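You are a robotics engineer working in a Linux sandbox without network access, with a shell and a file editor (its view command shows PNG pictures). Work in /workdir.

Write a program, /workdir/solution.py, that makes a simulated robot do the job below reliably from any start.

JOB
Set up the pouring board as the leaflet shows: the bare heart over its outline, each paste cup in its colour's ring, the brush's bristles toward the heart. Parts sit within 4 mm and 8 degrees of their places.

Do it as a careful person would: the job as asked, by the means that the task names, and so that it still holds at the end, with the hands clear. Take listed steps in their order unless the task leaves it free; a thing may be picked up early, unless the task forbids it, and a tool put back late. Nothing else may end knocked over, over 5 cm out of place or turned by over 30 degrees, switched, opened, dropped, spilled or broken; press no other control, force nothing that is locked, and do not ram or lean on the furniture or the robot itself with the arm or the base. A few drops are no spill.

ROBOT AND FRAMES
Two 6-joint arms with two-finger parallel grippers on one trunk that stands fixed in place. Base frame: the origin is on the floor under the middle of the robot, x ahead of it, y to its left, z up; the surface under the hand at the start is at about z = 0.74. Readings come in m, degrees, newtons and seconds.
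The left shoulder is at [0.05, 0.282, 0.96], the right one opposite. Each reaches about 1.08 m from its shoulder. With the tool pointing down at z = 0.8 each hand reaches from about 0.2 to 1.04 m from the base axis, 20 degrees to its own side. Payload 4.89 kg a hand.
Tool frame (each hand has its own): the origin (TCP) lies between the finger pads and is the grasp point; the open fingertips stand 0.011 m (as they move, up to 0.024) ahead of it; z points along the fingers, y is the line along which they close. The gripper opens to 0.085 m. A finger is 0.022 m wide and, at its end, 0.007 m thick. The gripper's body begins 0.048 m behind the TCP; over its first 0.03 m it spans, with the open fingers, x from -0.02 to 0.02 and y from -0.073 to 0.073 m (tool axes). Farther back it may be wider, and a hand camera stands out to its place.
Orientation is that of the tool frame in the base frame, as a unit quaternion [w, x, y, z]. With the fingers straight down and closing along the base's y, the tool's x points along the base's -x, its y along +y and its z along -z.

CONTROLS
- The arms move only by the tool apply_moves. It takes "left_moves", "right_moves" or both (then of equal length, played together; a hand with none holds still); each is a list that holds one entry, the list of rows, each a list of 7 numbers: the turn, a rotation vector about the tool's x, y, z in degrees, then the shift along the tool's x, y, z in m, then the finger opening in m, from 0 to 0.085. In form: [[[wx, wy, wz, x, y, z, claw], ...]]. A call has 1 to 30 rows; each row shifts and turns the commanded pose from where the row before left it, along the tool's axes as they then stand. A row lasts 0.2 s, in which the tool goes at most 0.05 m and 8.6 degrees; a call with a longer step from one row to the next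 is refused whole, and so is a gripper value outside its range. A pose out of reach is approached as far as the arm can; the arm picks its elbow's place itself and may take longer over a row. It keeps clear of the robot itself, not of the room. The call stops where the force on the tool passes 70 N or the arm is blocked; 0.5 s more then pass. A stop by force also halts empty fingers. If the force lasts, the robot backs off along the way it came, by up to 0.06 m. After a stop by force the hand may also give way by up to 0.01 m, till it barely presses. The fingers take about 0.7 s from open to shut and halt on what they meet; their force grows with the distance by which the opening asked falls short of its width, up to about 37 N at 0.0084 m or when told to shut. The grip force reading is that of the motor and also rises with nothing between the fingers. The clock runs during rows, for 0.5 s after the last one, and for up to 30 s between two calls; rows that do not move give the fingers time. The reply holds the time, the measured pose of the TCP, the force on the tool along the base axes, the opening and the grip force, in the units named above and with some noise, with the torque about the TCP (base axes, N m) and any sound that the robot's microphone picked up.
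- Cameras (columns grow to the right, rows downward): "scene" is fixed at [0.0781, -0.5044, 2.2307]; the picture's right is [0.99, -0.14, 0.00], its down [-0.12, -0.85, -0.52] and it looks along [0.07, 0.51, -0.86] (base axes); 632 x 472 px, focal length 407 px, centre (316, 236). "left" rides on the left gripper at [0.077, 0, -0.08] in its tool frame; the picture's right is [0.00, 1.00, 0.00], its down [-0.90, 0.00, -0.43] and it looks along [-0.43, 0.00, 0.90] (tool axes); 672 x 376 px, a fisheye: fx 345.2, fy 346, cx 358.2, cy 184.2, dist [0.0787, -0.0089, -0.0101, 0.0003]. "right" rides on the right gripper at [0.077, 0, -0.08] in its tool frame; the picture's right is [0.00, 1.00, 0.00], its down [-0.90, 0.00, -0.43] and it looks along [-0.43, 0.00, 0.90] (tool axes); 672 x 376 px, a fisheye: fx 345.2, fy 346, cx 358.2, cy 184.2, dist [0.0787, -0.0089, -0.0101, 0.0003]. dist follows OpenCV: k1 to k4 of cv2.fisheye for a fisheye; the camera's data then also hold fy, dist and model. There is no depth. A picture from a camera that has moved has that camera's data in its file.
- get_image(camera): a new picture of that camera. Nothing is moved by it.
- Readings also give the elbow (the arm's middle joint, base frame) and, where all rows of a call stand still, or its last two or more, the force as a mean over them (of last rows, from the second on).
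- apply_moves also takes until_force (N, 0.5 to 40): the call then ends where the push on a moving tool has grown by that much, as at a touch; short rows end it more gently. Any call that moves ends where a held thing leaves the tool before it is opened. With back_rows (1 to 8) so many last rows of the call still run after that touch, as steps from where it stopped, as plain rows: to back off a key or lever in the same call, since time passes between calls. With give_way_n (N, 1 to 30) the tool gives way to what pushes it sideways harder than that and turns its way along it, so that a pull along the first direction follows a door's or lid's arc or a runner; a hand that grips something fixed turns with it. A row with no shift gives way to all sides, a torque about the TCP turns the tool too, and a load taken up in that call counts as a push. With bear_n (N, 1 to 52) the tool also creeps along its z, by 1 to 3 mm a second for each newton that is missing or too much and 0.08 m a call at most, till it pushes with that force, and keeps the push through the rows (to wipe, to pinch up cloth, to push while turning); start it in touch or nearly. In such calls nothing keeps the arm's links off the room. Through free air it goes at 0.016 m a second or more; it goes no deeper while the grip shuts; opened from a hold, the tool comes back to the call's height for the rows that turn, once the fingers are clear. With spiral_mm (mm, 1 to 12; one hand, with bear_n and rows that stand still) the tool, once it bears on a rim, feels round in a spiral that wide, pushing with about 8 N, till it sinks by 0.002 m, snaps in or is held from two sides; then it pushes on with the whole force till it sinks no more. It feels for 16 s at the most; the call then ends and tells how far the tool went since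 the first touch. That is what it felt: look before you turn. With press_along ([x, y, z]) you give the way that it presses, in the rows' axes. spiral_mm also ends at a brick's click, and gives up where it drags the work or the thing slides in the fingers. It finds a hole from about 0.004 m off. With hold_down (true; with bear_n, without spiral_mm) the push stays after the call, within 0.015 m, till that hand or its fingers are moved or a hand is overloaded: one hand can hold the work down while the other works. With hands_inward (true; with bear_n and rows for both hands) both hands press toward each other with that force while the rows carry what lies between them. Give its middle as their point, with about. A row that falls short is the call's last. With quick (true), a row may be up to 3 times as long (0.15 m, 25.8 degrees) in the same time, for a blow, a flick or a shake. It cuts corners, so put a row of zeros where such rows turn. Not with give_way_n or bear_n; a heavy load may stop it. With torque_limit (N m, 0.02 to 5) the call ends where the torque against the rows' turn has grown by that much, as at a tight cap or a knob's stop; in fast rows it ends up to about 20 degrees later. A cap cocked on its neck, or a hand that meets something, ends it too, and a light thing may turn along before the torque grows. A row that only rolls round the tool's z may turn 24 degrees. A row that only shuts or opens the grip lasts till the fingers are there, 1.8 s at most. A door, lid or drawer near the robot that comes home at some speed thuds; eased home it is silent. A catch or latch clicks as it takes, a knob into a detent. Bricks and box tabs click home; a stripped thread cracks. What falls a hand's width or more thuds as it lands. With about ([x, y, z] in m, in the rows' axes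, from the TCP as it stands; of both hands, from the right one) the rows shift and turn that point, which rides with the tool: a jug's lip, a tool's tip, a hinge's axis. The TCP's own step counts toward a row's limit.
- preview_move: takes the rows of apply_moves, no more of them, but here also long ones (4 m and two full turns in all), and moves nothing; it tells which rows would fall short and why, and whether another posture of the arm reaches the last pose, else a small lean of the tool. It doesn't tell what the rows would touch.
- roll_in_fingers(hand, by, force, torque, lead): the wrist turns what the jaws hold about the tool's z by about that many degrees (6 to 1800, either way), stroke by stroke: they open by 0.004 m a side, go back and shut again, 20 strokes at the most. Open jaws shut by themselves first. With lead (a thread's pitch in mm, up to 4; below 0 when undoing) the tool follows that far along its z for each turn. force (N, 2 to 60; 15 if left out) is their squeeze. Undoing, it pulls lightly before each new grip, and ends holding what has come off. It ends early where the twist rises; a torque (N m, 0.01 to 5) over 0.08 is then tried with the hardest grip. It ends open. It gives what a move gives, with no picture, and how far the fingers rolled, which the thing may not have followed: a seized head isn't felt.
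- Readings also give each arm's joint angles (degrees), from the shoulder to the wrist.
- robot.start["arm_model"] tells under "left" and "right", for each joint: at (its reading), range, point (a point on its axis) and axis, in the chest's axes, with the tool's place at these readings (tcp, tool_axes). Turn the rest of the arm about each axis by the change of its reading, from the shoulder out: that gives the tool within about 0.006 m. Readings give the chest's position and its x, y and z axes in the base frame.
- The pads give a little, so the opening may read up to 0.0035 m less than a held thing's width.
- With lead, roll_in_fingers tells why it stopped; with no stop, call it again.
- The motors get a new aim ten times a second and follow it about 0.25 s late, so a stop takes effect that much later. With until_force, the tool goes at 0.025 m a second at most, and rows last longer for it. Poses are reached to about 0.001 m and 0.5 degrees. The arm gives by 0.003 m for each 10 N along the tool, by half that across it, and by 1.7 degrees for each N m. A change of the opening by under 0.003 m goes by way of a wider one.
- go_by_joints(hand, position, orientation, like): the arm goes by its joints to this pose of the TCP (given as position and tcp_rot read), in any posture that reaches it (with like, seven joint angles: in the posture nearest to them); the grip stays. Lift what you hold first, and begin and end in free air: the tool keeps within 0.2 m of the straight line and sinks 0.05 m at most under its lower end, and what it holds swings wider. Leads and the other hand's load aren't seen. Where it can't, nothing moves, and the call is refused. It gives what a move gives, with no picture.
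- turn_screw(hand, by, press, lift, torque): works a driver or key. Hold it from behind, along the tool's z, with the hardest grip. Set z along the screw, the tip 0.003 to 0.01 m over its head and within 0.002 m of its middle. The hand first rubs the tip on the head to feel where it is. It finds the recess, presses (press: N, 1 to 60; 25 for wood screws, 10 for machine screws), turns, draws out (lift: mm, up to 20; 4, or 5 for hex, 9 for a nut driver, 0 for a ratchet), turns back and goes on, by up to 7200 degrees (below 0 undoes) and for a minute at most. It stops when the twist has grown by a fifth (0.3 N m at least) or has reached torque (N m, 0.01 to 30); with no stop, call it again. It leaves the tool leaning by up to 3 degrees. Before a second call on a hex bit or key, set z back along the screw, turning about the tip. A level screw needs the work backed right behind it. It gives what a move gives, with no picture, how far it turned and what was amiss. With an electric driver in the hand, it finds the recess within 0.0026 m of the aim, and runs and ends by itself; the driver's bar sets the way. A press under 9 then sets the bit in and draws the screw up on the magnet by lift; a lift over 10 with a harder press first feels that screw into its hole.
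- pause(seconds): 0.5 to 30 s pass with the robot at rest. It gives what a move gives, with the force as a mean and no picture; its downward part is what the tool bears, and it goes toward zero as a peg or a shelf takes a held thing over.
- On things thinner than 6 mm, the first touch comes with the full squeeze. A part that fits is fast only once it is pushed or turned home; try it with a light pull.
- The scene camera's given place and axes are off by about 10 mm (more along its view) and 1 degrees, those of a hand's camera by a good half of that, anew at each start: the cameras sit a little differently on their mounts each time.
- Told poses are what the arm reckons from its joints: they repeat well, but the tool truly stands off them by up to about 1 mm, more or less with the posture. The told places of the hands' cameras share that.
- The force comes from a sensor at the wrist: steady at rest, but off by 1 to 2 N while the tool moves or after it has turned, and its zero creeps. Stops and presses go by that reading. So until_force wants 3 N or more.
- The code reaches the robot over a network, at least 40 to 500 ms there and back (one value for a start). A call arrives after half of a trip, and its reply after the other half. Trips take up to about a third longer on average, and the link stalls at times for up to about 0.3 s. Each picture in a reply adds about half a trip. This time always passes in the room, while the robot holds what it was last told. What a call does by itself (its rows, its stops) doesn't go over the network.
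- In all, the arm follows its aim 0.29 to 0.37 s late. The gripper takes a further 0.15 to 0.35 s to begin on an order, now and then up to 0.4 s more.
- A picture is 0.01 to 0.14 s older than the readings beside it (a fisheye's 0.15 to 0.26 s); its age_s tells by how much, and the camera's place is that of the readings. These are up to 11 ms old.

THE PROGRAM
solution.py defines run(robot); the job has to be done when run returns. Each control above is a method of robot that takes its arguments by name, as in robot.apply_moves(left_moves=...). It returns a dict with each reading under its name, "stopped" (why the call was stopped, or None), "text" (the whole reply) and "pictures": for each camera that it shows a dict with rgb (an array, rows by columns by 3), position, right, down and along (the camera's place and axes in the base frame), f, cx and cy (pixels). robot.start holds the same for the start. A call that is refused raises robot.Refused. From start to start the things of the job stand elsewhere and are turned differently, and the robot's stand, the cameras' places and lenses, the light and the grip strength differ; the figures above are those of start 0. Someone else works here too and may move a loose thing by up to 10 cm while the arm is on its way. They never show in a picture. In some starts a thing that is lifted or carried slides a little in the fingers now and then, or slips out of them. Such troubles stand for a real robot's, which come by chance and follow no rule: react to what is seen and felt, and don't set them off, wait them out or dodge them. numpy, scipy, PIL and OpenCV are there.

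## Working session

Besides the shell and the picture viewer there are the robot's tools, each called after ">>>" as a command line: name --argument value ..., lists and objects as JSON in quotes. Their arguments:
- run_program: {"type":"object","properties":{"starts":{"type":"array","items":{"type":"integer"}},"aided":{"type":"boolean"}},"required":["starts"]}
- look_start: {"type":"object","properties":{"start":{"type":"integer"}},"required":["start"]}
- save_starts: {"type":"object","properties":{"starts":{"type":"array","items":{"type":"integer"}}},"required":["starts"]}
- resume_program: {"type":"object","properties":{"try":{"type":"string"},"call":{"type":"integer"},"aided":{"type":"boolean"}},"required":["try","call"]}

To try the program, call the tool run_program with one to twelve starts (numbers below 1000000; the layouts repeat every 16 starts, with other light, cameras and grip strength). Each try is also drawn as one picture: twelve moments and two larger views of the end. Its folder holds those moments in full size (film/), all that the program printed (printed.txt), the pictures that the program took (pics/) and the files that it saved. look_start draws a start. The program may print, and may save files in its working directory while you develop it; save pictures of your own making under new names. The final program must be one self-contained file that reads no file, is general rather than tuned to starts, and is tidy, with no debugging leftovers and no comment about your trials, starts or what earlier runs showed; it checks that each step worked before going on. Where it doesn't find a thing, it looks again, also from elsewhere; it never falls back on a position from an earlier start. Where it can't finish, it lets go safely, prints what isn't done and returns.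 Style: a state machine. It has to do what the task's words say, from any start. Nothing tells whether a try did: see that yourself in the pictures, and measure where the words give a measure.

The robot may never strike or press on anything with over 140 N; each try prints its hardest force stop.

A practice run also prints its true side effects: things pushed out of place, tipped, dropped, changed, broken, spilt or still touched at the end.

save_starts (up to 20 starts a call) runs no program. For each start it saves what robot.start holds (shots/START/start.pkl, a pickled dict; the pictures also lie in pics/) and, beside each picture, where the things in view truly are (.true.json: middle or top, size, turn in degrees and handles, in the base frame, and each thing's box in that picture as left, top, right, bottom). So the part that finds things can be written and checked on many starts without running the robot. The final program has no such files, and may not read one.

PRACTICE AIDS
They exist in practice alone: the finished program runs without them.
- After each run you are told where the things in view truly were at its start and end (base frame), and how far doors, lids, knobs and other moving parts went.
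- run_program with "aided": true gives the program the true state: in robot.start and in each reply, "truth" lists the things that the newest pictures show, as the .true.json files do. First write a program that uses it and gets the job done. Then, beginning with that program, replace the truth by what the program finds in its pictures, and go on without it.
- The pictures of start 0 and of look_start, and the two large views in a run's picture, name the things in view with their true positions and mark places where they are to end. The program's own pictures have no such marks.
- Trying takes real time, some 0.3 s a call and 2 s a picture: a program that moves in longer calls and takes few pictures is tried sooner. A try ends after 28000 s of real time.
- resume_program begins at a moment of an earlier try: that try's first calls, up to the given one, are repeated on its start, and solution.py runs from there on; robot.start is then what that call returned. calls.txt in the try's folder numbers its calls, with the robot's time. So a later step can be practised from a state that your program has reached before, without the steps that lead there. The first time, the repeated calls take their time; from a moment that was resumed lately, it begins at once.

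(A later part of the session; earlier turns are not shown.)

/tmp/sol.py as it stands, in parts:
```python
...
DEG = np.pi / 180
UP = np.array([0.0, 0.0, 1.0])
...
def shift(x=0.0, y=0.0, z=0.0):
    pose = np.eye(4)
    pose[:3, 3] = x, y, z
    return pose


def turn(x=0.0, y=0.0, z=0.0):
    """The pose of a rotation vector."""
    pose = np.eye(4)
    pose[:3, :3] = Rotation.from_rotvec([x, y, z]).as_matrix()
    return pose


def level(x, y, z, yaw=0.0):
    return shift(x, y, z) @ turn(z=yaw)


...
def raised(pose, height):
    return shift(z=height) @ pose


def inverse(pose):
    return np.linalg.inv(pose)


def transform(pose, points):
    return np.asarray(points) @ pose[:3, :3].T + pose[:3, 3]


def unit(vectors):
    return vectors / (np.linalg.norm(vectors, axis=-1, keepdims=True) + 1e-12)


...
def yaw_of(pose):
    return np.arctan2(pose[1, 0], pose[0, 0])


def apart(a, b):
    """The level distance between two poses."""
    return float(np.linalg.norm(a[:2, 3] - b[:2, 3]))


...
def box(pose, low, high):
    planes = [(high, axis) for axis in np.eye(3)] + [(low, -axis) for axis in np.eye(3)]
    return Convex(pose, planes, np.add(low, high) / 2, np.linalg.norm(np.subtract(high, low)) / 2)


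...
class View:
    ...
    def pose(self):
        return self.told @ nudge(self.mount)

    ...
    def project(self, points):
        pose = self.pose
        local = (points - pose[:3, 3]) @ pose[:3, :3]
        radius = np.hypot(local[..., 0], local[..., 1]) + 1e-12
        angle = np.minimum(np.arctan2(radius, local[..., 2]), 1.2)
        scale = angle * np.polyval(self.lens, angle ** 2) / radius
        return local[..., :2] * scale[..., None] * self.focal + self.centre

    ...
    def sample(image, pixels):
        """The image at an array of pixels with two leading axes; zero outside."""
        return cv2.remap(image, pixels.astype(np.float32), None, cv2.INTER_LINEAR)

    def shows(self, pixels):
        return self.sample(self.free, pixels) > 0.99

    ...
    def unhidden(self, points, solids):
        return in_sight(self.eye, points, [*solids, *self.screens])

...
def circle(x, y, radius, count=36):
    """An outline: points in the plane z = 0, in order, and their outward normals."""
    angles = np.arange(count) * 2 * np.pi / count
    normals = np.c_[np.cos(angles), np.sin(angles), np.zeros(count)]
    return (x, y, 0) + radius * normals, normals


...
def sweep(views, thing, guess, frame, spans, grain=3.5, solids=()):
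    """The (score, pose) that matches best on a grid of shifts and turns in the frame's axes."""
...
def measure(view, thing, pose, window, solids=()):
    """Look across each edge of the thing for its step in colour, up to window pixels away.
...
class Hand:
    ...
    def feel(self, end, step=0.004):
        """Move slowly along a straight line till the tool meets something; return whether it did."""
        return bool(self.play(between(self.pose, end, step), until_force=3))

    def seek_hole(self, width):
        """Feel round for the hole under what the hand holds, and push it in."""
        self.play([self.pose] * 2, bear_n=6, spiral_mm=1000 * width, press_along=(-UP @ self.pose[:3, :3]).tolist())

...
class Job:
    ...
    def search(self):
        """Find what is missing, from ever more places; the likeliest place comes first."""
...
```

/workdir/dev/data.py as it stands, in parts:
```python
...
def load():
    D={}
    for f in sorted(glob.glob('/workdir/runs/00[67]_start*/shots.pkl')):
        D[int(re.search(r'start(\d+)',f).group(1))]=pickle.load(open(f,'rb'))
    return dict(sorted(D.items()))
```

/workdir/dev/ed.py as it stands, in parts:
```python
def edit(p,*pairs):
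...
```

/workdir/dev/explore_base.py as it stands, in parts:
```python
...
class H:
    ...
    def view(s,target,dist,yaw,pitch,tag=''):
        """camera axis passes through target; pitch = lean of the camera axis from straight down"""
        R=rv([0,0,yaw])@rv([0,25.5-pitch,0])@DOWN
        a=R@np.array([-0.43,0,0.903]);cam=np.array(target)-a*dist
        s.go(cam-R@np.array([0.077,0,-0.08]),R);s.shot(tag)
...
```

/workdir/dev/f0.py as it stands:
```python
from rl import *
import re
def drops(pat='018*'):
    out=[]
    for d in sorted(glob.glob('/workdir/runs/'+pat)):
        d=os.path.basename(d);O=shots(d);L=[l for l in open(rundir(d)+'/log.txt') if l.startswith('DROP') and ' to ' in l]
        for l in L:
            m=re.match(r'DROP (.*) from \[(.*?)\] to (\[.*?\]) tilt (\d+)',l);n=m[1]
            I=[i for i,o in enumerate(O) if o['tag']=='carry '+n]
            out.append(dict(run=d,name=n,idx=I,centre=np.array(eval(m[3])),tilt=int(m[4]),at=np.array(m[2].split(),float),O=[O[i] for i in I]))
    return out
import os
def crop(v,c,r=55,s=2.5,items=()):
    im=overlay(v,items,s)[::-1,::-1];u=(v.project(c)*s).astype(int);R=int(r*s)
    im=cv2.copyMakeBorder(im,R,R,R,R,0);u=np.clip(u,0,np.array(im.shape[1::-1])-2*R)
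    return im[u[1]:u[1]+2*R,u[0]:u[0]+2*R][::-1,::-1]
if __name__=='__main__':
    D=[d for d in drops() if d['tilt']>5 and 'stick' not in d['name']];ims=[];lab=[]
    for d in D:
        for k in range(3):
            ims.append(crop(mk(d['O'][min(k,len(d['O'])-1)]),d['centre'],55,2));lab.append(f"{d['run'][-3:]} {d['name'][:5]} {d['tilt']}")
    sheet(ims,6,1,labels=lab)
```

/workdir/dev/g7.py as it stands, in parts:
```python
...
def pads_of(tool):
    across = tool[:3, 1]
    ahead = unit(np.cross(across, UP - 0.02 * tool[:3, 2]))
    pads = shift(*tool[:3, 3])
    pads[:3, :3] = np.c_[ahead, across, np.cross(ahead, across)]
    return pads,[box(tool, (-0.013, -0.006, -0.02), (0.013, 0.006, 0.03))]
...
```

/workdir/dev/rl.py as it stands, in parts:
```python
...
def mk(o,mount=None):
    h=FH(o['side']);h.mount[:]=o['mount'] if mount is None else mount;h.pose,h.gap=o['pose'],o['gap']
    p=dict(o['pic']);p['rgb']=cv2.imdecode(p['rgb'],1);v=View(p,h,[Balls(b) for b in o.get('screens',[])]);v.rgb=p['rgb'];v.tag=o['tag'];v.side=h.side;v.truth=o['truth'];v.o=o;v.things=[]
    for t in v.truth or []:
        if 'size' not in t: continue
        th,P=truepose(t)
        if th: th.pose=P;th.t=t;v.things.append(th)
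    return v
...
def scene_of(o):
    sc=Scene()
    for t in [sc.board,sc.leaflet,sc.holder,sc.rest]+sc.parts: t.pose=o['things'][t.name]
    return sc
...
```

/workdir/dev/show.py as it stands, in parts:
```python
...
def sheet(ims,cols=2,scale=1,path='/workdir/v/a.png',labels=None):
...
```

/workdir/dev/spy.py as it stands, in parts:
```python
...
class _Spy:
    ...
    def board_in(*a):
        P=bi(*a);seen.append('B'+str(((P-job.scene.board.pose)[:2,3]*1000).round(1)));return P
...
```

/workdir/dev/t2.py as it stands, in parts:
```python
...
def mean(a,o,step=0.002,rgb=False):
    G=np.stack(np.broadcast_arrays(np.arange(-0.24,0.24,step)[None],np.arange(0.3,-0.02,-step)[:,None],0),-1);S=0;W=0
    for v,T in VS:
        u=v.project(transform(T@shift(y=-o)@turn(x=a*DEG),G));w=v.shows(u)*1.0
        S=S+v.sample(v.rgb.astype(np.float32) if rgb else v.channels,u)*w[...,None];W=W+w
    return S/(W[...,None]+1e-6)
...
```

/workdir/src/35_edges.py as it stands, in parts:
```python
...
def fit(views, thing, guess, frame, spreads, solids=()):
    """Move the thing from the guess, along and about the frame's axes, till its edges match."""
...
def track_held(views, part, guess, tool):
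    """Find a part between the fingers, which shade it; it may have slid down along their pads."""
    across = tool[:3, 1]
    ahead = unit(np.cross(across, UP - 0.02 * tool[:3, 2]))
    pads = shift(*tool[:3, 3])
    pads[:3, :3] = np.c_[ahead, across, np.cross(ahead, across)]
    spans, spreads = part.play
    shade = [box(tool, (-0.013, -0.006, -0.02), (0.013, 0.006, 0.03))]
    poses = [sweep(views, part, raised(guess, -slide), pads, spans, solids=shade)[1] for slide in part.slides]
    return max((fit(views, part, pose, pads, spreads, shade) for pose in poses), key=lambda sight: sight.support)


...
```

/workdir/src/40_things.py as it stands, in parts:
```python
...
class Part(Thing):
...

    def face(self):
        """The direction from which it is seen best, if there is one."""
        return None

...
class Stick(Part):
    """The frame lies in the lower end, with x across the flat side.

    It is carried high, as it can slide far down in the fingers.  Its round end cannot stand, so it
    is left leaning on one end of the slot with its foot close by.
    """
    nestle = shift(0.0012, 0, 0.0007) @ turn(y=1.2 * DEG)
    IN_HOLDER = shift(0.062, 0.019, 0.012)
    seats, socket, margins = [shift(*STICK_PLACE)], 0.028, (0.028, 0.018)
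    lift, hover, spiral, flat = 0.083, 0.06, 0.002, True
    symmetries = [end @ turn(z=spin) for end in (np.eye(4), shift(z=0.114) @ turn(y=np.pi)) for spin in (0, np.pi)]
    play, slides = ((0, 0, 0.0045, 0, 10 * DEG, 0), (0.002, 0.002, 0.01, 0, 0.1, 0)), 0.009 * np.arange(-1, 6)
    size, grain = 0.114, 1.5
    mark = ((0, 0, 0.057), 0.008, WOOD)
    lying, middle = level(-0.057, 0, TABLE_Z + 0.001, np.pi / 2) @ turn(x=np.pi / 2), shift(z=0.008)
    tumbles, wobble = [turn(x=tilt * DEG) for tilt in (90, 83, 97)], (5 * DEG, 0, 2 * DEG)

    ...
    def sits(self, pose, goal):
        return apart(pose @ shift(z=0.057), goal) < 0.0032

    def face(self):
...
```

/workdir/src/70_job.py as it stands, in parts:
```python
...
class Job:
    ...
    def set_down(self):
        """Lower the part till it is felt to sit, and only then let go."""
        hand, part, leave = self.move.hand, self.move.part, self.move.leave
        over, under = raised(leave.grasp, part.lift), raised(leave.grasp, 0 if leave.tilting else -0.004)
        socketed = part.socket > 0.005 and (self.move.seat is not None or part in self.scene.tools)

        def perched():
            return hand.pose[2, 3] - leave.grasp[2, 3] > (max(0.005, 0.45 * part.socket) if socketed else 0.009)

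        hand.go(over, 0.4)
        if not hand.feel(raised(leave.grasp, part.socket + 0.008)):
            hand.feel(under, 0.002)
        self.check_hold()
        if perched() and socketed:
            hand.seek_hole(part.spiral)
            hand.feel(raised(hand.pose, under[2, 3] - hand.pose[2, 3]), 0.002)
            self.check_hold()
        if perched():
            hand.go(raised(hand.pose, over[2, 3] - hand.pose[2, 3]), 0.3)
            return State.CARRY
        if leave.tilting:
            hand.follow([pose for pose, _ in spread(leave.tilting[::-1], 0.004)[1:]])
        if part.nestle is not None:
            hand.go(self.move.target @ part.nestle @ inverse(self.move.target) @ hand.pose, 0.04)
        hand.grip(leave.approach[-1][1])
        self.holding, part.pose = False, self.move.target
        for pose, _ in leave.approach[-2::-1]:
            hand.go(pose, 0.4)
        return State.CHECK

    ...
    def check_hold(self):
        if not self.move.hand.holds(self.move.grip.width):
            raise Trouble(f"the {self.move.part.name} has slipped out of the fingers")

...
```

```bash
cd /workdir/dev; cat > h3.py <<'E'
import pickle,numpy as np
R=pickle.load(open('/tmp/hyp.pkl','rb'))
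def fill(h,views=(1,),tol=0.08,c=(0.23,0.095),neg=1):
    s=0
    for k in views:
        ch,vis=h['F'][k];m=np.linalg.norm(ch[:,1:]-c,axis=1)<tol
        s+=(vis*np.where(m,1,-neg)).mean()
    return s/len(views)
def test(name,key,lo=-1,hi=1,sl=slice(None)):
    E=[];rej=0;bad=[]
    for n,(r,ts,out) in list(enumerate(R))[sl]:
        for row in out:
            h=max([h for h in row if lo<=h['d']<=hi],key=key)
            ok=h['support']>0.55 and h['least']>0.4 and h['seen']>0.2
            if not ok: rej+=1;continue
            E.append(h['e'])
            if abs(h['e'][2])>4: bad.append(f"{n}:{h['e'][2]:.0f}")
    E=np.array(E);print(name,len(E),'rej',rej,'>4',(abs(E[:,2])>4).sum(),'>10',(abs(E[:,2])>10).sum(),'xy',np.percentile(np.hypot(E[:,0],E[:,1]),[50,90,99]).round(1),*bad[:24])
for lo,hi in((-0.01,0.046),(-0.046,0.046)):
    print(lo,hi)
    test('support',lambda h:h['support'],lo,hi)
    for w in (0.3,0.6,1):
        for views in((1,),(0,1)):
            test(f'{w} {views}',lambda h:h['support']+w*fill(h,views),lo,hi)
E
python h3.py
```

```text
-0.01 0.046
support 417 rej 0 >4 5 >10 3 xy [1.  2.2 3.9] 44:4 51:4 57:-36 57:-22 57:-36
0.3 (1,) 416 rej 1 >4 2 >10 0 xy [0.9 2.2 3.3] 44:4 51:4
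0.3 (0, 1) 417 rej 0 >4 2 >10 0 xy [0.9 2.2 3.3] 44:4 51:4
0.6 (1,) 416 rej 1 >4 1 >10 0 xy [0.9 2.2 3.3] 41:-6
0.6 (0, 1) 417 rej 0 >4 1 >10 0 xy [0.9 2.2 3.3] 51:4
1 (1,) 416 rej 1 >4 1 >10 0 xy [0.9 2.2 3.3] 41:-6
1 (0, 1) 417 rej 0 >4 0 >10 0 xy [0.9 2.2 3.3]
-0.046 0.046
support 417 rej 0 >4 9 >10 7 xy [1.  2.2 3.9] 41:23 41:24 44:4 51:4 57:25 57:25 57:-36 71:23 71:26
0.3 (1,) 416 rej 1 >4 2 >10 0 xy [0.9 2.2 3.3] 44:4 51:4
0.3 (0, 1) 417 rej 0 >4 2 >10 0 xy [0.9 2.2 3.3] 44:4 51:4
0.6 (1,) 416 rej 1 >4 3 >10 2 xy [0.9 2.2 3.3] 41:-6 90:41 90:10
0.6 (0, 1) 417 rej 0 >4 1 >10 0 xy [0.9 2.2 3.3] 51:4
1 (1,) 411 rej 6 >4 5 >10 4 xy [1.  2.2 3.3] 41:-6 88:44 90:41 90:28 90:30
1 (0, 1) 417 rej 0 >4 1 >10 1 xy [0.9 2.2 3.3] 90:41
```

```bash
cd /workdir; grep -n "slides" src/*.py; python - <<'E'
import glob,re
rows=[]
for f in sorted(glob.glob('runs/030*/log.txt')):
    aim=None
    for l in open(f):
        if l.startswith('plan'): pl=re.search(r'stick (\w+) lean (\S+)',l);pl=pl and pl.groups()
        if 'aim c' in l: aim=re.search(r'err (\[.*?\]) tilt (\S+)',l);aim=aim and aim.groups()
        if 'set_down' in l: sd=re.findall(r'feel (\w+) (\[.*?\])',l)
        if l.startswith('NEST'): rows.append((l.split()[1:3],f[-11:-8],pl,aim,sd[-1][1],len(sd),l.split()[3:6],l.split()[8]))
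for r in sorted(rows,key=lambda r:r[0]): print(*r)
E
```

```text
src/35_edges.py:244:    poses = [sweep(views, part, raised(guess, -slide), pads, spans, solids=shade)[1] for slide in part.slides]
src/40_things.py:202:    That search is made for each of the slides, by which the part may have sunk between the pads.
src/40_things.py:211:    play, slides = ((0, 0.002, 0.02, 0, 0, 0), (0, 0.001, 0.01, 0, 0, 0)), [0]
src/40_things.py:409:    play, slides = ((0, 0, 0.0045, 0, 10 * DEG, 0), (0.002, 0.002, 0.01, 0, 0.1, 0)), 0.009 * np.arange(-1, 6)
src/60_plan.py:18:    poses = np.array([inverse(grip.pose) @ shift(z=-slide) for slide in {0, max(part.slides)}])
['0.6', '1.1'] 142 ('right', '0,0') ('[0.5 0.2 1.6]', '0.6/3') [-0.6  0.5  1.3] 2 ['-3.4', '0.8', '5'] -4.9
['0.6', '1.1'] 142 ('left', '0,0') ('[ 0.6 -0.1  0.5]', '1.9/2') [0.4 0.3 0.2] 2 ['1.6', '0.1', '2'] 1.6
['0.6', '1.1'] 142 ('left', '0,0') ('[ 0.8 -0.5  0.3]', '1.4/2') [ 0.6 -0.8  0.2] 2 ['1.7', '-0.9', '3'] 3.1
['0.6', '1.1'] 146 ('left', '0,0') ('[0.1 2.4 1.7]', '0.5/4') [0.2 1.2 0.9] 3 ['3.3', '0.5', '4'] 4.1
['0.6', '1.1'] 146 ('left', '0,0') ('[-0.4  1.8 -0.7]', '4.9/5') [ 1.5  1.5 -0.6] 3 ['3.3', '0.5', '5'] 4.6
['0.6', '1.1'] 146 ('left', '0,0') ('[0.3 0.8 1.2]', '0.5/1') [0.3 0.1 0.9] 2 ['2.3', '0.5', '2'] 2.7
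['0.6', '1.1'] 148 ('right', '0,0') ('[ 0.4 -0.   1.4]', '2.3/3') [ 0.2 -0.1  1.4] 2 ['3.1', '-0.6', '5'] 4.3
['0.6', '1.1'] 148 ('right', '0,0') ('[-0.3 -0.6  2.1]', '2.8/3') [ 0.2 -0.1  1.9] 2 ['2.2', '0.4', '2'] 1.8
['0.6', '1.1'] 148 ('right', '0,0') ('[0.3 0.5 1.3]', '1.5/2') [-0.1  1.   1.4] 2 ['4.2', '1.3', '5'] 4.3
['0.6', '1.1'] 149 ('left', '0,0') ('[ 0.2  1.  -0.1]', '0.2/1') [-0.1  0.1  0.2] 2 ['3.0', '-0.3', '4'] 3.5
['0.6', '1.1'] 152 ('left', '0,0') ('[1.4 2.8 0. ]', '0.3/3') [-0.2 -0.2  0.1] 3 ['4.1', '0.7', '5'] 4.6
['0.6', '1.1'] 152 ('left', '0,0') ('[1.1 2.2 0.8]', '2.4/4') [-0.3  0.5  0.9] 2 ['3.1', '-0.3', '4'] 4.1
['0.6', '1.1'] 152 ('left', '0,0') ('[0.6 2.2 1.4]', '2.5/5') [0.1 0.2 0.8] 2 ['3.1', '0.7', '4'] 3.5
['0.6', '1.1'] 156 ('left', '0,0') ('[-0.1 -0.6  1.4]', '0.4/1') [-0.6 -0.   1.3] 2 ['3.5', '1.0', '5'] 4.9
['0.6', '1.1'] 156 ('left', '0,0') ('[-0.2 -0.5  0.6]', '0.7/1') [0.5 0.  0.9] 2 ['2.3', '0.3', '2'] 3.0
['0.6', '1.1'] 156 ('left', '0,0') ('[-0.3 -1.   0.5]', '0.2/1') [0.2 0.2 1.4] 2 ['2.3', '0.3', '3'] 2.9
['1.2', '0.7'] 142 ('left', '0,0') ('[ 0.4  0.  -0.1]', '0.8/0') [ 0.4 -0.6  0.6] 2 ['1.6', '0.1', '2'] 2.1
['1.2', '0.7'] 142 ('left', '0,0') ('[0.8 0.2 0.7]', '1.2/2') [-0.1  0.9  0.5] 2 ['1.6', '0.1', '2'] 2.2
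['1.2', '0.7'] 142 ('left', '0,0') ('[-0.2  0.2  0.8]', '2.1/4') [-0.6  0.5  0.9] 2 ['1.7', '-0.9', '3'] 2.9
['1.2', '0.7'] 146 ('left', '0,0') ('[-0.5  1.8  0.8]', '1.3/3') [0.2 0.1 0.9] 2 ['2.3', '0.5', '4'] 3.3
['1.2', '0.7'] 146 ('left', '0,0') ('[-0.   2.   1.3]', '0.3/3') [-0.6 -0.2  1.4] 2 ['3.2', '-0.5', '4'] 3.9
['1.2', '0.7'] 146 ('left', '0,0') ('[0.4 0.5 0.8]', '0.9/1') [-0.2 -0.1  0.8] 2 ['1.2', '-0.4', '1'] 1.7
['1.2', '0.7'] 148 ('left', '0,0') ('[ 0.8  1.3 -0.2]', '0.7/3') [-0.4 -0.5  0.3] 2 ['3.1', '-0.6', '3'] 3.3
['1.2', '0.7'] 148 ('right', '0,0') ('[-0.   0.5  1.2]', '2.8/5') [0.1 0.6 1.3] 2 ['2.1', '-0.6', '3'] 3.0
['1.2', '0.7'] 148 ('right', '0,0') ('[0.8 0.5 1.2]', '1.7/2') [-0.3  0.   1. ] 2 ['2.2', '1.4', '2'] 1.6
['1.2', '0.7'] 149 ('left', '0,0') ('[-0.4  0.1  0.5]', '1.8/2') [0.2 0.7 0.2] 2 ['1.9', '0.7', '1'] 1.7
['1.2', '0.7'] 152 ('left', '0,0') ('[0.6 1.7 0.8]', '2.4/4') [-1.1  0.2  0.7] 3 ['3.1', '-0.3', '3'] 3.4
['1.2', '0.7'] 152 ('left', '0,0') ('[0.4 1.8 0.8]', '2.7/5') [0.  0.5 0.5] 2 ['3.1', '-0.3', '4'] 3.8
['1.2', '0.7'] 152 ('left', '0,0') ('[0.3 2.1 1.2]', '2.6/5') [ 0.2 -0.2  0.7] 2 ['4.1', '-0.3', '5'] 4.4
['1.2', '0.7'] 156 ('left', '0,0') ('[ 0.7 -0.4  1.3]', '2.9/5') [ 0.7 -0.2  0.8] 2 ['1.3', '0.5', '0'] 1.0
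['1.2', '0.7'] 156 ('left', '0,0') ('[ 0.  -0.6  0.3]', '4.7/4') [-0.7 -0.2 -0.3] 2 ['1.6', '1.5', '1'] 1.4
['1.2', '0.7'] 156 ('left', '0,0') ('[ 0.  -1.1 -0.2]', '4.8/4') [-0.6 -0.1  0. ] 2 ['1.0', '-0.4', '1'] 1.0
['1.2', '1.2'] 142 ('right', '0,0') ('[1.6 0.3 1. ]', '2.1/5') [0.5 0.3 0.6] 2 ['0.6', '1.1', '0'] 0.4
['1.2', '1.2'] 142 ('left', '0,0') ('[ 1.6 -0.1  0.4]', '1.3/2') [ 0.1 -0.4  0.9] 2 ['1.6', '0.1', '2'] 2.4
['1.2', '1.2'] 142 ('left', '0,0') ('[ 0.2 -0.5  0. ]', '0.6/1') [-0.3 -0.2  0.5] 2 ['2.7', '-0.8', '4'] 3.7
['1.2', '1.2'] 146 ('left', '0,0') ('[-0.3  0.9  0.9]', '0.2/1') [-1.9 -0.4  1.1] 3 ['2.2', '-0.5', '3'] 3.1
['1.2', '1.2'] 146 ('left', '0,0') ('[0.1 1.3 1.8]', '0.3/1') [-0.2 -0.9  1.9] 2 ['2.2', '-0.5', '3'] 2.8
['1.2', '1.2'] 146 ('left', '0,0') ('[-0.2  1.4  0. ]', '4.7/5') [-0.8  0.7 -0.1] 3 ['3.3', '0.5', '5'] 4.5
['1.2', '1.2'] 148 ('right', '0,0') ('[0.1 2.1 1.2]', '0.6/5') [ 0.7 -0.3  0.9] 2 ['3.2', '0.4', '5'] 4.5
['1.2', '1.2'] 148 ('right', '0,0') ('[ 0.5  0.9 -0. ]', '1.2/2') [-0.6  0.2  0.5] 2 ['2.1', '-0.6', '2'] 2.1
['1.2', '1.2'] 148 ('right', '0,0') ('[0.6 0.4 2.1]', '3.0/4') [-0.3 -0.3  2.2] 2 ['3.2', '1.4', '3'] 2.2
['1.2', '1.2'] 149 ('left', '0,0') ('[-0.3 -0.   0.7]', '4.7/5') [-0.  -0.5  0.3] 2 ['3.0', '-0.3', '4'] 4.1
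['1.2', '1.2'] 152 ('left', '0,0') ('[0.6 1.9 0.1]', '1.4/4') [-0.4 -0.7  0.4] 2 ['4.1', '0.7', '5'] 4.8
['1.2', '1.2'] 152 ('left', '0,0') ('[1.4 2.4 1. ]', '1.0/3') [0.7 0.2 0.5] 2 ['4.1', '0.7', '5'] 4.6
['1.2', '1.2'] 152 ('left', '0,0') ('[1.2 2.9 0.9]', '0.2/4') [ 0.  -0.2  0.2] 2 ['4.1', '0.7', '5'] 4.6
['1.2', '1.2'] 156 ('left', '0,0') ('[ 1.4 -0.5  0.8]', '0.3/3') [-0.5 -0.3  1. ] 2 ['-3.8', '0.9', '5'] -5.0
['1.2', '1.2'] 156 ('left', '0,0') ('[-1.6 -1.1  1.1]', '1.1/3') [ 0.8 -0.5  1.4] 2 ['3.0', '-1.0', '4'] 4.6
['1.8', '0.4'] 142 ('right', '0,0') ('[1.  0.9 0.5]', '2.6/5') [ 0.  -0.2  0.9] 2 ['-3.4', '0.8', '5'] -4.8
['1.8', '0.4'] 142 ('left', '0,0') ('[ 0.7 -0.3  0.2]', '1.1/2') [-0.   0.4  0.5] 2 ['1.6', '0.1', '2'] 1.9
['1.8', '0.4'] 142 ('left', '0,0') ('[ 0.1 -0.2  0.5]', '1.9/3') [-1.2 -0.1  0.2] 3 ['1.7', '-0.9', '1'] 1.5
['1.8', '0.4'] 146 ('left', '0,0') ('[ 0.3  2.2 -0.5]', '2.9/3') [-0.2  0.6  0. ] 2 ['1.2', '-0.4', '1'] 1.8
['1.8', '0.4'] 146 ('left', '0,0') ('[ 0.3  1.9 -0.2]', '4.9/4') [ 0.4  0.7 -0.5] 2 ['1.2', '-0.4', '0'] 1.3
['1.8', '0.4'] 146 ('left', '0,0') ('[-0.2  1.5  0.1]', '4.6/4') [ 1.4  0.6 -0.4] 3 ['3.3', '0.5', '5'] 4.6
['1.8', '0.4'] 148 ('right', '0,0') ('[-0.   3.1  2.1]', '0.2/5') [0.2 0.2 1.5] 2 ['3.2', '0.4', '5'] 4.5
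['1.8', '0.4'] 148 ('right', '0,0') ('[0.2 0.2 1.6]', '1.7/2') [ 0.1 -0.3  1.7] 2 ['2.2', '0.4', '1'] 1.5
['1.8', '0.4'] 148 ('right', '0,0') ('[-0.2  0.5  2. ]', '2.8/5') [-0.5  0.1  1.7] 2 ['3.2', '1.4', '4'] 3.3
['1.8', '0.4'] 149 ('left', '0,0') ('[0.3 1.3 0.1]', '1.6/4') [ 0.6 -0.2 -0.2] 2 ['4.0', '-0.2', '5'] 4.8
['1.8', '0.4'] 152 ('left', '0,0') ('[0.7 2.  0.8]', '0.2/2') [ 0.6 -0.4  0.6] 2 ['3.1', '0.7', '4'] 3.7
['1.8', '0.4'] 152 ('left', '0,0') ('[0.7 1.7 1.2]', '2.3/4') [-0.3  0.5  0.9] 2 ['3.1', '-0.3', '3'] 3.4
['1.8', '0.4'] 152 ('left', '0,0') ('[0.3 1.7 1.6]', '2.3/4') [0.5 0.4 1.5] 2 ['3.1', '0.7', '4'] 3.6
['1.8', '0.4'] 156 ('left', '0,0') ('[-0.3 -0.5  0.1]', '5.0/5') [-1.2 -0.4  0.3] 2 ['1.3', '0.5', '0'] 0.9
['1.8', '0.4'] 156 ('left', '0,0') ('[-0.4 -0.1  0.6]', '0.4/1') [ 2.   1.  -0.5] 3 ['2.5', '1.2', '3'] 3.3
['1.8', '0.4'] 156 ('left', '0,0') ('[-1.3 -1.3  0.4]', '0.3/3') [ 0.5 -0.5  0.5] 2 ['3.2', '-0.0', '4'] 4.8
```

```bash
cd /workdir; python - <<'E'
import sys
sys.path.insert(0,'dev'); from ed import edit
edit('35_edges.py',('''    return max((fit(views, part, pose, pads, spreads, shade) for pose in poses), key=lambda sight: sight.support)
''','''    sights = [fit(views, part, pose, pads, spreads, shade) for pose in poses]
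    return max(sights, key=lambda sight: sight.support + 0.5 * part.filled(views, sight.pose, shade))


def tinted(view, points, tint, solids):
    """The share of the points at which the view shows that tint, less the share at which it shows another."""
    pixels = view.project(points[None])
    alike = np.linalg.norm(view.sample(view.channels, pixels)[0, :, 1:] - tint, axis=1) < 0.08
    return np.mean(np.where(alike, 1, -1) * (view.shows(pixels)[0] & view.unhidden(points, solids)))
'''),('it may have slid down along their pads','it may have slid along their pads'))
edit('40_things.py',('''    def face(self):
        """The direction from which''','''    def filled(self, views, pose, solids):
        """How well the part's own colour fills its outline at that pose, where edges alone leave doubt."""
        return 0.0

    def face(self):
        """The direction from which'''),
('''    def face(self):
        return self.pose[:3, 1]
''','''    def filled(self, views, pose, solids):
        middle_line = transform(pose, np.outer(np.linspace(0.003, 0.111, 28), UP))
        return np.mean([tinted(view, middle_line, self.TINT, solids) for view in views])

    def face(self):
        return self.pose[:3, 1]
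'''),
('    IN_HOLDER = shift(0.062, 0.019, 0.012)\n','    IN_HOLDER, TINT = shift(0.062, 0.019, 0.012), (0.23, 0.095)\n'),
('0.009 * np.arange(-1, 6)','0.009 * np.arange(-5, 6)'),
('may have sunk between the pads','may have moved down between the pads'))
E
python dev/build.py dev/spy.py; cd dev; head -12 pv.py; cat > h4.py <<'E'
from f0 import *
from multiprocessing import Pool
A=pickle.load(open('/tmp/aims2.pkl','rb'))
VAR=eval(sys.argv[1])
def job(n):
    r,a,b,t=A[n];V=[mk(a),mk(b)];sc=scene_of(a);p=sc.tools[1];sc.board_in(V);out=[]
    ts=transform(p.pose,(0,0,0.057))[2]-t['centre'][2]
    p.slides=0.009*(np.arange(-1,2)+round(ts/0.009))
    for play in VAR:
        p.play=play;t0=time.process_time();x=track_held(V,p,p.pose,a['tool'])
        e=inverse(level(0,0,0,yaw_of(x.pose)))[:3,:3]@(transform(x.pose,(0,0,0.057))-t['centre'])*1000
        out.append((*e,np.degrees(np.arccos(x.pose[2,2]))-t['tilt'],x.support,x.least,time.process_time()-t0))
    return out
if __name__=='__main__':
    cv2.setNumThreads(1)
    with Pool(2) as P: R=np.array(P.map(job,range(len(A))))
    for k,v in enumerate(VAR):
        E=R[:,k];q=[50,90,100];print(np.round(v,3).tolist(),'x',np.percentile(abs(E[:,0]),q).round(1),'y',np.percentile(abs(E[:,1]),q).round(1),'z',np.percentile(abs(E[:,2]),q).round(1),'tilt',np.percentile(abs(E[:,3]),q).round(1),E[:,3].mean().round(1),'sup',np.percentile(E[:,4],[0,10,50]).round(2),E[:,6].mean().round(2))
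E
export OMP_NUM_THREADS=1 OPENBLAS_NUM_THREADS=1; python h4.py '[((x,0,0.0045,0,10*DEG,0),(s,0.002,0.01,0,0.1,0)) for x,s in((0,0.002),(0,0.006),(0.007,0.002),(0.007,0.005),(0.009,0.005))]'
```

```text
import build,time,sys,pickle
from data import load
from show import sheet
globals().update(build.module().__dict__)
np.set_printoptions(precision=3,suppress=True,linewidth=170)
class FH:
    def __init__(s,side): s.side=side;s.mount=np.zeros(6)
def mkviews(views,mounts=None):
    hands={n:FH(n) for n in('left','right')};out=[]
    if mounts:
        for n in hands: hands[n].mount[:]=mounts[n]
    for o in views:
[[0.0, 0.0, 0.004, 0.0, 0.175, 0.0], [0.002, 0.002, 0.01, 0.0, 0.1, 0.0]] x [0.8 2.1 3.1] y [0.4 0.9 1.4] z [0.8 1.6 3.7] tilt [0.9 2.7 4.8] -1.1 sup [0.67 0.75 0.8 ] 0.11
[[0.0, 0.0, 0.004, 0.0, 0.175, 0.0], [0.006, 0.002, 0.01, 0.0, 0.1, 0.0]] x [0.7 1.9 2.8] y [0.4 0.9 1.4] z [0.8 1.6 3.4] tilt [0.7 2.3 3.8] -0.6 sup [0.67 0.77 0.82] 0.11
[[0.007, 0.0, 0.004, 0.0, 0.175, 0.0], [0.002, 0.002, 0.01, 0.0, 0.1, 0.0]] x [0.9 2.4 5.6] y [0.4 0.9 1.4] z [0.7 1.7 3. ] tilt [0.7 2.3 4.9] -0.3 sup [0.73 0.77 0.83] 0.11
[[0.007, 0.0, 0.004, 0.0, 0.175, 0.0], [0.005, 0.002, 0.01, 0.0, 0.1, 0.0]] x [0.8 2.2 5.6] y [0.4 0.9 1.4] z [0.7 1.6 2.8] tilt [0.6 2.4 4.9] -0.1 sup [0.74 0.77 0.83] 0.12
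[[0.009, 0.0, 0.004, 0.0, 0.175, 0.0], [0.005, 0.002, 0.01, 0.0, 0.1, 0.0]] x [0.7 2.1 5.6] y [0.4 0.9 1.4] z [0.6 1.7 2.8] tilt [0.7 2.3 4.9] 0.3 sup [0.74 0.77 0.86] 0.12
```

```bash
cd /workdir/dev; cat > h5.py <<'E'
from f0 import *
A=pickle.load(open('/tmp/aims2.pkl','rb'));out=[]
for n in range(len(A)):
    r,a,b,t=A[n];V=[mk(a),mk(b)];sc=scene_of(a);p=sc.tools[1];sc.board_in(V)
    ts=transform(p.pose,(0,0,0.057))[2]-t['centre'][2]
    p.slides=0.009*(np.arange(-1,2)+round(ts/0.009))
    p.play=((0.009,0,0.0045,0,10*DEG,0),(0.005,0.002,0.01,0,0.1,0));x=track_held(V,p,p.pose,a['tool'])
    e=inverse(level(0,0,0,yaw_of(x.pose)))[:3,:3]@(transform(x.pose,(0,0,0.057))-t['centre'])*1000
    tl=np.degrees(np.arccos(x.pose[2,2]))
    out.append((abs(tl-t['tilt']),n,r,e,tl,t,V,p,x))
out.sort(key=lambda o:-o[0]);ims=[];lab=[]
for d,n,r,e,tl,t,V,p,x in out[:8]:
    print(n,r,e.round(1),round(tl,1),t['tilt'],round(x.support,2),'cam dir in stick frame',unit(transform(inverse(x.pose),V[1].eye)-(0,0,0.04)),np.linalg.norm(V[1].eye-t['centre']).round(2))
    ims.append(crop(V[1],np.array(t['centre']),58,2.6,[(p,x.pose)]));lab.append(f'{n}')
sheet(ims,4,1,labels=lab)
E
python h5.py
```

```text
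43 030_start148 [ 3.2 -0.2  2.1] 0.1 5 0.77 cam dir in stick frame [0.494 0.587 0.641] 0.3
32 030_start146 [ 0.3 -0.3 -1.2] 7.3 4 0.93 cam dir in stick frame [-0.392  0.676  0.624] 0.35
79 030_start156 [ 1.4 -0.6  0.3] 6.2 3 0.76 cam dir in stick frame [-0.435 -0.666  0.605] 0.29
29 030_start146 [-4.  -0.2  1.3] 4.0 1 0.88 cam dir in stick frame [ 0.304 -0.691  0.656] 0.34
58 030_start149 [-1.5  0.5 -0.6] 10.4 13 0.81 cam dir in stick frame [ 0.37  -0.746  0.554] 0.32
35 030_start146 [ 0.1  0.3 -1.7] 7.5 5 0.9 cam dir in stick frame [-0.392  0.67   0.631] 0.35
48 030_start148 [-1.5 -0.6 -0.6] 4.4 2 0.88 cam dir in stick frame [0.363 0.67  0.648] 0.34
75 030_start156 [ 0.7 -0.5  0.5] 6.4 4 0.82 cam dir in stick frame [-0.44  -0.656  0.613] 0.29
```

View /workdir/v/a.png

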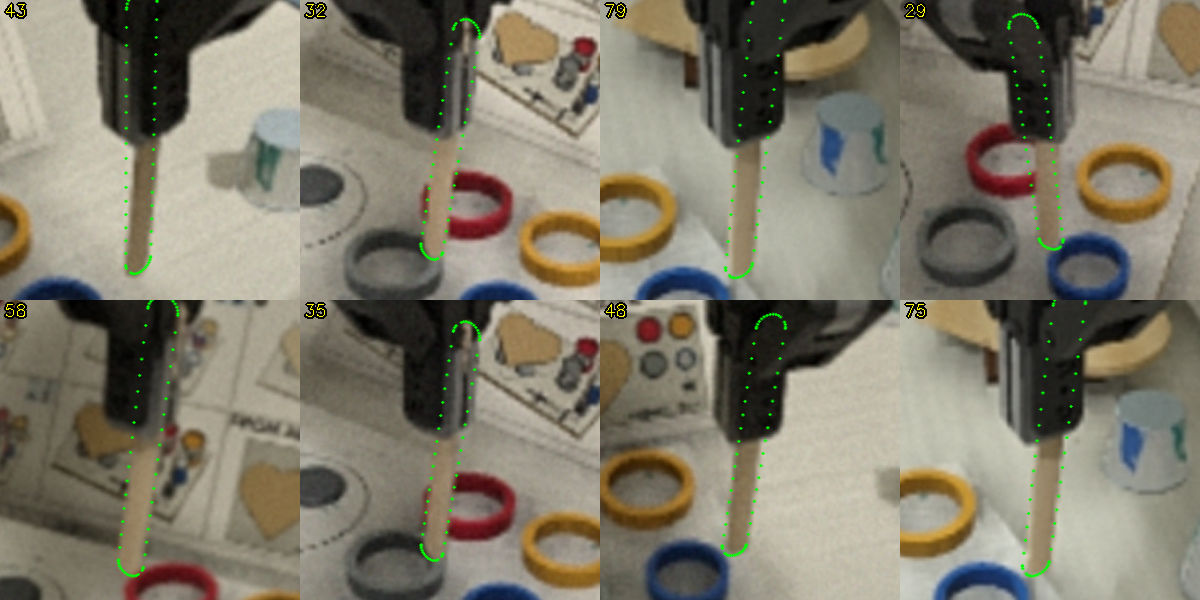

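```bash
cd /workdir/dev; grep -n -A12 "^def in_sight" ../src/*.py; cat >> h5.py <<'E'
ims=[]
from g7 import pads_of
for d,n,r,e,tl,t,V,p,x in out[:4]:
  for v in V:
    pads,shade=pads_of(A[n][1]['tool']);m=measure(v,p,x.pose,3,shade);s=4
    im=cv2.resize(v.rgb[...,::-1],None,fx=s,fy=s,interpolation=cv2.INTER_CUBIC)
    for q,w in zip(v.project(transform(x.pose,m.points)),m.weights): cv2.circle(im,((q+.5)*s).astype(int).tolist(),1,(0,255,0),-1)
    for q,w in zip(m.pixels,m.weights): cv2.circle(im,((q+.5)*s).astype(int).tolist(),1,(0,0,255),-1)
    u=(v.project(transform(x.pose,(0,0,0.045)))*s).astype(int);im=cv2.copyMakeBorder(im,300,300,300,300,0)
    ims.append(im[u[1]+300-260:u[1]+300+260,u[0]+300-75:u[0]+300+75][::-1,::-1])
sheet(ims,8,1)
E
python h5.py >/dev/null
```

```text
../src/20_arm.py:148:def in_sight(eye, points, solids):
../src/20_arm.py-149-    """Which points have none of the solids between them and the eye."""
../src/20_arm.py-150-    parts = 1 - np.geomspace(0.02, 0.9, 40)
../src/20_arm.py-151-    return clearance(point_balls(eye + parts[None, :, None] * (points - eye)[:, None]), solids, 0.001) > 0
../src/20_arm.py-152-
../src/20_arm.py-153-
../src/20_arm.py-154-def placed_balls(poses, balls):
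../src/20_arm.py-155-    """Balls given in a frame, at each pose of that frame."""
../src/20_arm.py-156-    centres = balls[:, :3] @ poses[:, :3, :3].transpose(0, 2, 1) + poses[:, None, :3, 3]
../src/20_arm.py-157-    return np.concatenate([centres, np.broadcast_to(balls[:, 3:], (len(poses), len(balls), 1))], 2)
../src/20_arm.py-158-
../src/20_arm.py-159-
```

View /workdir/v/a.png

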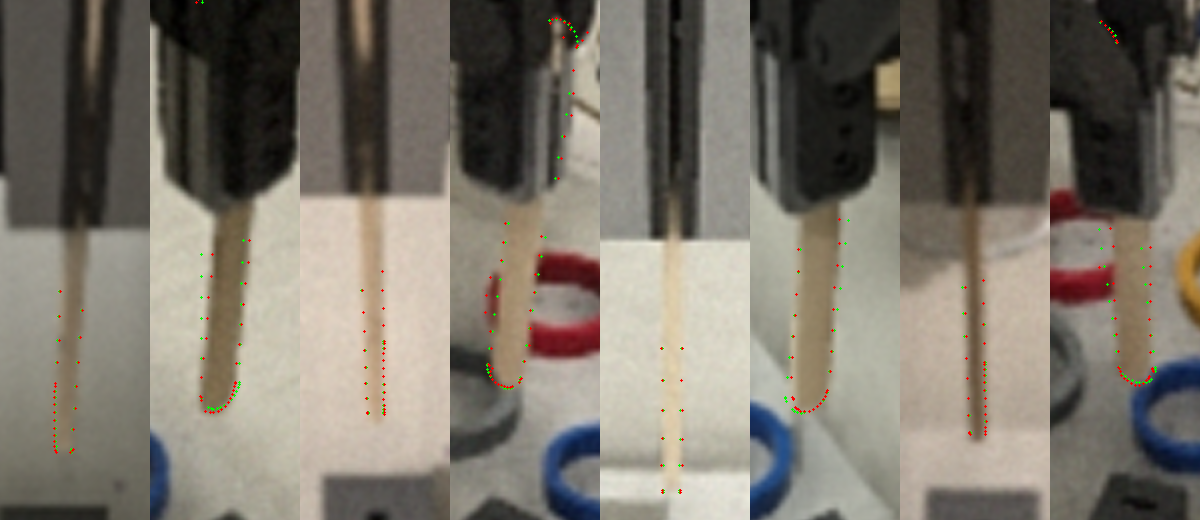

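```bash
cd /workdir/dev; cat > h6.py <<'E'
from f0 import *
from multiprocessing import Pool
A=pickle.load(open('/tmp/aims2.pkl','rb'))
VAR=eval(sys.argv[1])
def th(views,part,guess,tool,x,s,w,back,front,grain,again):
    across = tool[:3, 1]
    ahead = unit(np.cross(across, UP - 0.02 * tool[:3, 2]))
    pads = shift(*tool[:3, 3])
    pads[:3, :3] = np.c_[ahead, across, np.cross(ahead, across)]
    spans, spreads = (x,0,0.0045,0,10*DEG,0),(s,0.002,0.01,0,0.1,0)
    shade = [box(tool, (-w, -0.006, -back), (w, 0.006, front))]
    poses = [sweep(views, part, raised(guess, -slide), pads, spans, grain, solids=shade)[1] for slide in part.slides]
    sights = [fit(views, part, pose, pads, spreads, shade) for pose in poses]
    b=max(sights, key=lambda sight: sight.support + 0.5 * part.filled(views, sight.pose, shade))
    return fit(views, part, b.pose, pads, spreads, shade) if again else b
def job(n):
    r,a,b,t=A[n];V=[mk(a),mk(b)];sc=scene_of(a);p=sc.tools[1];sc.board_in(V);out=[]
    ts=transform(p.pose,(0,0,0.057))[2]-t['centre'][2]
    p.slides=0.009*(np.arange(-1,2)+round(ts/0.009))
    for var in VAR:
        t0=time.process_time();x=th(V,p,p.pose,a['tool'],*var)
        e=inverse(level(0,0,0,yaw_of(x.pose)))[:3,:3]@(transform(x.pose,(0,0,0.057))-t['centre'])*1000
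        out.append((*e,np.degrees(np.arccos(x.pose[2,2]))-t['tilt'],x.support,x.least,x.seen))
    return out
if __name__=='__main__':
    cv2.setNumThreads(1)
    with Pool(2) as P: R=np.array(P.map(job,range(len(A))))
    for k,v in enumerate(VAR):
        E=R[:,k];q=[50,90,100];print(v,'x',np.percentile(abs(E[:,0]),q).round(1),'y',np.percentile(abs(E[:,1]),q).round(1),'z',np.percentile(abs(E[:,2]),q).round(1),'tilt',np.percentile(abs(E[:,3]),q).round(1),E[:,3].mean().round(1),'sup',np.percentile(E[:,4],[0,10,50]).round(2),'least',E[:,5].min().round(2),'seen',np.percentile(E[:,6],[0,50]).round(2))
E
export OMP_NUM_THREADS=1 OPENBLAS_NUM_THREADS=1; python h6.py '[(x,s,w,0.045,f,g,a) for x,s,w,f,g,a in((0,0.002,0.022,0.03,3.5,0),(0,0.005,0.022,0.03,3.5,0),(0.007,0.005,0.022,0.03,3.5,0),(0.007,0.005,0.022,0.03,3.5,1),(0.007,0.005,0.022,0.026,3.5,0),(0.007,0.005,0.022,0.026,2,0),(0.007,0.005,0.013,0.026,3.5,0),(0.007,0.003,0.022,0.026,3.5,0))]'
```

```text
(0, 0.002, 0.022, 0.045, 0.03, 3.5, 0) x [0.8 2.2 2.6] y [0.4 0.9 1.4] z [0.7 1.6 2. ] tilt [1.2 2.4 3.1] -1.1 sup [0.85 0.9  0.96] least 0.71 seen [0.34 0.38]
(0, 0.005, 0.022, 0.045, 0.03, 3.5, 0) x [0.6 1.5 2.2] y [0.4 0.9 1.5] z [0.7 1.6 2. ] tilt [0.6 1.5 2.1] -0.4 sup [0.89 0.92 0.97] least 0.79 seen [0.34 0.38]
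(0.007, 0.005, 0.022, 0.045, 0.03, 3.5, 0) x [0.6 1.4 2.1] y [0.4 0.9 1.5] z [0.7 1.5 2. ] tilt [0.6 1.5 2.2] -0.3 sup [0.79 0.91 0.97] least 0.49 seen [0.34 0.38]
(0.007, 0.005, 0.022, 0.045, 0.03, 3.5, 1) x [0.6 1.4 2.1] y [0.4 0.9 1.5] z [0.7 1.4 2. ] tilt [0.5 1.4 2. ] -0.2 sup [0.78 0.91 0.96] least 0.63 seen [0.34 0.38]
(0.007, 0.005, 0.022, 0.045, 0.026, 3.5, 0) x [0.5 1.4 2. ] y [0.4 0.9 1.4] z [0.7 1.6 2. ] tilt [0.5 1.3 2.2] -0.2 sup [0.81 0.92 0.97] least 0.75 seen [0.36 0.41]
(0.007, 0.005, 0.022, 0.045, 0.026, 2, 0) x [0.6 1.5 6. ] y [0.4 0.9 1.5] z [0.8 1.6 2. ] tilt [0.5 1.2 5.6] -0.2 sup [0.66 0.92 0.97] least 0.57 seen [0.33 0.41]
(0.007, 0.005, 0.013, 0.045, 0.026, 3.5, 0) x [0.6 1.5 4.4] y [0.4 0.9 1.5] z [ 0.7  1.6 14. ] tilt [ 0.4  1.3 12.3] -0.3 sup [0.63 0.92 0.97] least 0.43 seen [0.41 0.47]
(0.007, 0.003, 0.022, 0.045, 0.026, 3.5, 0) x [0.6 1.5 2. ] y [0.4 0.9 1.5] z [0.7 1.6 2. ] tilt [0.5 1.5 2.5] -0.3 sup [0.81 0.92 0.97] least 0.75 seen [0.36 0.41]
```

```bash
cd /workdir; python - <<'E'
import sys
sys.path.insert(0,'dev'); from ed import edit
edit('35_edges.py',('[box(tool, (-0.013, -0.006, -0.02), (0.013, 0.006, 0.03))]','[box(tool, *part.shade)]'))
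edit('40_things.py',('''(0, 0.001, 0.01, 0, 0, 0)), [0]
''','''(0, 0.001, 0.01, 0, 0, 0)), [0]
    shade = (-0.013, -0.006, -0.02), (0.013, 0.006, 0.03)
'''),
('''may have moved down between the pads.
''','''may have moved down between the pads,
    and leaves out what is in or behind the shade, a box in the tool's frame.
'''),
('''    play, slides = ((0, 0, 0.0045, 0, 10 * DEG, 0), (0.002, 0.002, 0.01, 0, 0.1, 0)), 0.009 * np.arange(-5, 6)
''','''    play, slides = ((0.004, 0, 0.0045, 0, 10 * DEG, 0), (0.006, 0.002, 0.01, 0, 0.1, 0)), 0.009 * np.arange(-5, 6)
    shade = (-0.022, -0.006, -0.045), (0.022, 0.006, 0.028)
'''),
('''        return apart(pose @ shift(z=0.057), goal) < 0.0032
''','''        return apart(pose @ shift(z=0.057), goal) < 0.0032 and pose[2, 2] > np.cos(3.7 * DEG)
'''),
('nestle = shift(0.0012, 0, 0.0007) @ turn(y=1.2 * DEG)','nestle = shift(0.0012, 0, 0.0007) @ turn(y=0.8 * DEG)'))
edit('70_job.py',('''        if not hand.feel(raised(leave.grasp, part.socket + 0.008)):
            hand.feel(under, 0.002)
        self.check_hold()
        if perched() and socketed:
            hand.seek_hole(part.spiral)
            hand.feel(raised(hand.pose, under[2, 3] - hand.pose[2, 3]), 0.002)
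            self.check_hold()
        if perched():
''','''        touched = hand.feel(raised(leave.grasp, part.socket + 0.008)) or hand.feel(under, 0.002)
        self.check_hold()
        if perched() and socketed:
            hand.seek_hole(part.spiral)
            touched = hand.feel(raised(hand.pose, under[2, 3] - hand.pose[2, 3]), 0.002)
            self.check_hold()
        if perched() or (socketed and not touched):
'''))
E
grep -n "socket" src/40_things.py; python dev/build.py dev/spy.py; cd dev; cat > h7.py <<'E'
from f0 import *
from multiprocessing import Pool
A=pickle.load(open('/tmp/aims2.pkl','rb'))+pickle.load(open('/tmp/aims.pkl','rb'))
def job(n):
    r,a,b,t=A[n];V=[mk(a),mk(b)];sc=scene_of(a);p=sc.tools[1];sc.board_in(V);out=[]
    ts=transform(p.pose,(0,0,0.057))[2]-t['centre'][2]
    for s in (0,0.014,0.031):
        x=track_held(V,p,raised(p.pose,s-ts),a['tool'])
        e=inverse(level(0,0,0,yaw_of(x.pose)))[:3,:3]@(transform(x.pose,(0,0,0.057))-t['centre'])*1000
        tl=np.degrees(np.arccos(x.pose[2,2]));tl=tl-t['tilt'] if t['tilt']<90 else 180-tl-t['tilt']
        out.append((*e,tl,x.support,x.least,x.seen))
    return out
if __name__=='__main__':
    cv2.setNumThreads(1)
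    with Pool(2) as P: R=np.array(P.map(job,range(len(A))))
    E=R.reshape(-1,7);q=[50,90,99];print('x',np.percentile(abs(E[:,0]),q).round(1),'y',np.percentile(abs(E[:,1]),q).round(1),'z',np.percentile(abs(E[:,2]),q).round(1),'tilt',np.percentile(abs(E[:,3]),q).round(1),'sup',np.percentile(E[:,4],[0,10,50]).round(2))
    for n,r in enumerate(R):
        if abs(r[:,:4]).max()>3.5 or r[:,4].min()<0.7 or r[:,5].min()<0.5 or r[:,6].min()<0.22: print(n,n-83,A[n][0],A[n][3]['tilt'],*[x.round(2) for x in r])
E
export OMP_NUM_THREADS=1 OPENBLAS_NUM_THREADS=1; python h7.py
```

```text
199:    socket is how deep it sinks into its seat, spiral how widely the seat is felt for, hover how far
318:    seats, socket = [shift(*disc) for disc in DISCS], 0.004
335:    socket, near, lookalikes = 0.012, 0.3, 8
357:    seats, socket, hover = [shift(*RINGS["blue"])], 0.012, 0.09
375:    seats, socket, margins = [shift(*BRUSH_PLACE, 0.016)], 0.008, (0.027, 0.016)
412:    seats, socket, margins = [shift(*STICK_PLACE)], 0.028, (0.028, 0.018)
470:    seats, socket, lift, flat = [shift(*HEART_PLACE, 0.0435)], 0.0, 0.025, True
x [0.6 1.5 5.5] y [0.4 1.  4.8] z [ 0.6  1.6 47.4] tilt [0.6 1.4 5.7] sup [0.52 0.92 0.97]
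84 1 015_start65 3 [ 3.6   0.11 -0.47 -2.54  0.97  0.94  0.4 ] [ 2.93  0.1  -0.22 -2.2   0.97  0.95  0.41] [ 2.93  0.09 -0.59 -2.47  0.97  0.94  0.42]
85 2 015_start65 5 [ 4.04  0.74  1.13 -3.38  0.97  0.93  0.4 ] [ 4.07  0.74  0.84 -3.49  0.96  0.92  0.4 ] [ 4.16  0.75  0.72 -3.64  0.96  0.92  0.4 ]
87 4 015_start67 3 [-0.57  0.6   1.14 -0.11  0.99  0.99  0.27] [-0.57  0.62  1.13 -0.11  0.99  0.99  0.27] [-0.3   0.17 70.31 -0.74  1.    1.    0.01]
88 5 015_start67 0 [-0.82  0.73  0.15  0.44  0.98  0.98  0.27] [-0.86  1.02 -0.26  0.32  0.98  0.98  0.27] [ 1.97  0.03 69.65  3.86  1.    1.    0.02]
94 11 015_start72 2 [ 2.78 -0.48 19.32 -1.67  0.98  0.98  0.23] [ 3.02 -0.43 13.54 -1.24  0.98  0.98  0.25] [ 1.8  -0.52 14.49 -0.58  0.98  0.97  0.26]
109 26 019_start108 179 [-0.47  1.68 -5.52 -3.11  0.98  0.98  0.34] [-0.33  2.53 -6.77 -3.41  0.98  0.98  0.36] [-0.38  2.48 -6.   -2.77  0.98  0.98  0.35]
110 27 019_start108 179 [ 0.12  1.71 -5.33 -2.06  0.99  0.99  0.36] [ 0.24  2.64 -6.8  -2.47  0.99  0.99  0.35] [-0.01  1.03 -3.42 -0.97  0.99  0.99  0.35]
126 43 027_start126 9 [-5.46  7.84 36.82 -5.65  0.76  0.47  0.48] [-5.45  7.84 36.81 -5.66  0.76  0.47  0.48] [-5.44  7.84 36.8  -5.67  0.76  0.47  0.48]
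134 51 027_start130 15 [  4.98   5.01  28.4  -11.44   0.52   0.5    0.47] [ 7.43  4.94 33.42 -1.29  0.67  0.64  0.44] [ 4.08  4.53 82.29 -4.23  0.72  0.72  0.16]
135 52 027_start130 22 [ 11.58  -0.36  47.37 -21.2    0.84   0.73   0.36] [ 10.89  -0.35  47.32 -20.41   0.85   0.75   0.36] [ 10.91  -0.35  47.37 -20.43   0.85   0.75   0.36]
140 57 027_start135 2 [ 0.33 -0.31  9.59  0.55  0.95  0.93  0.59] [ 0.33 -0.31  9.63  0.59  0.95  0.93  0.59] [ 0.31 -0.31  9.57  0.58  0.95  0.93  0.59]
```

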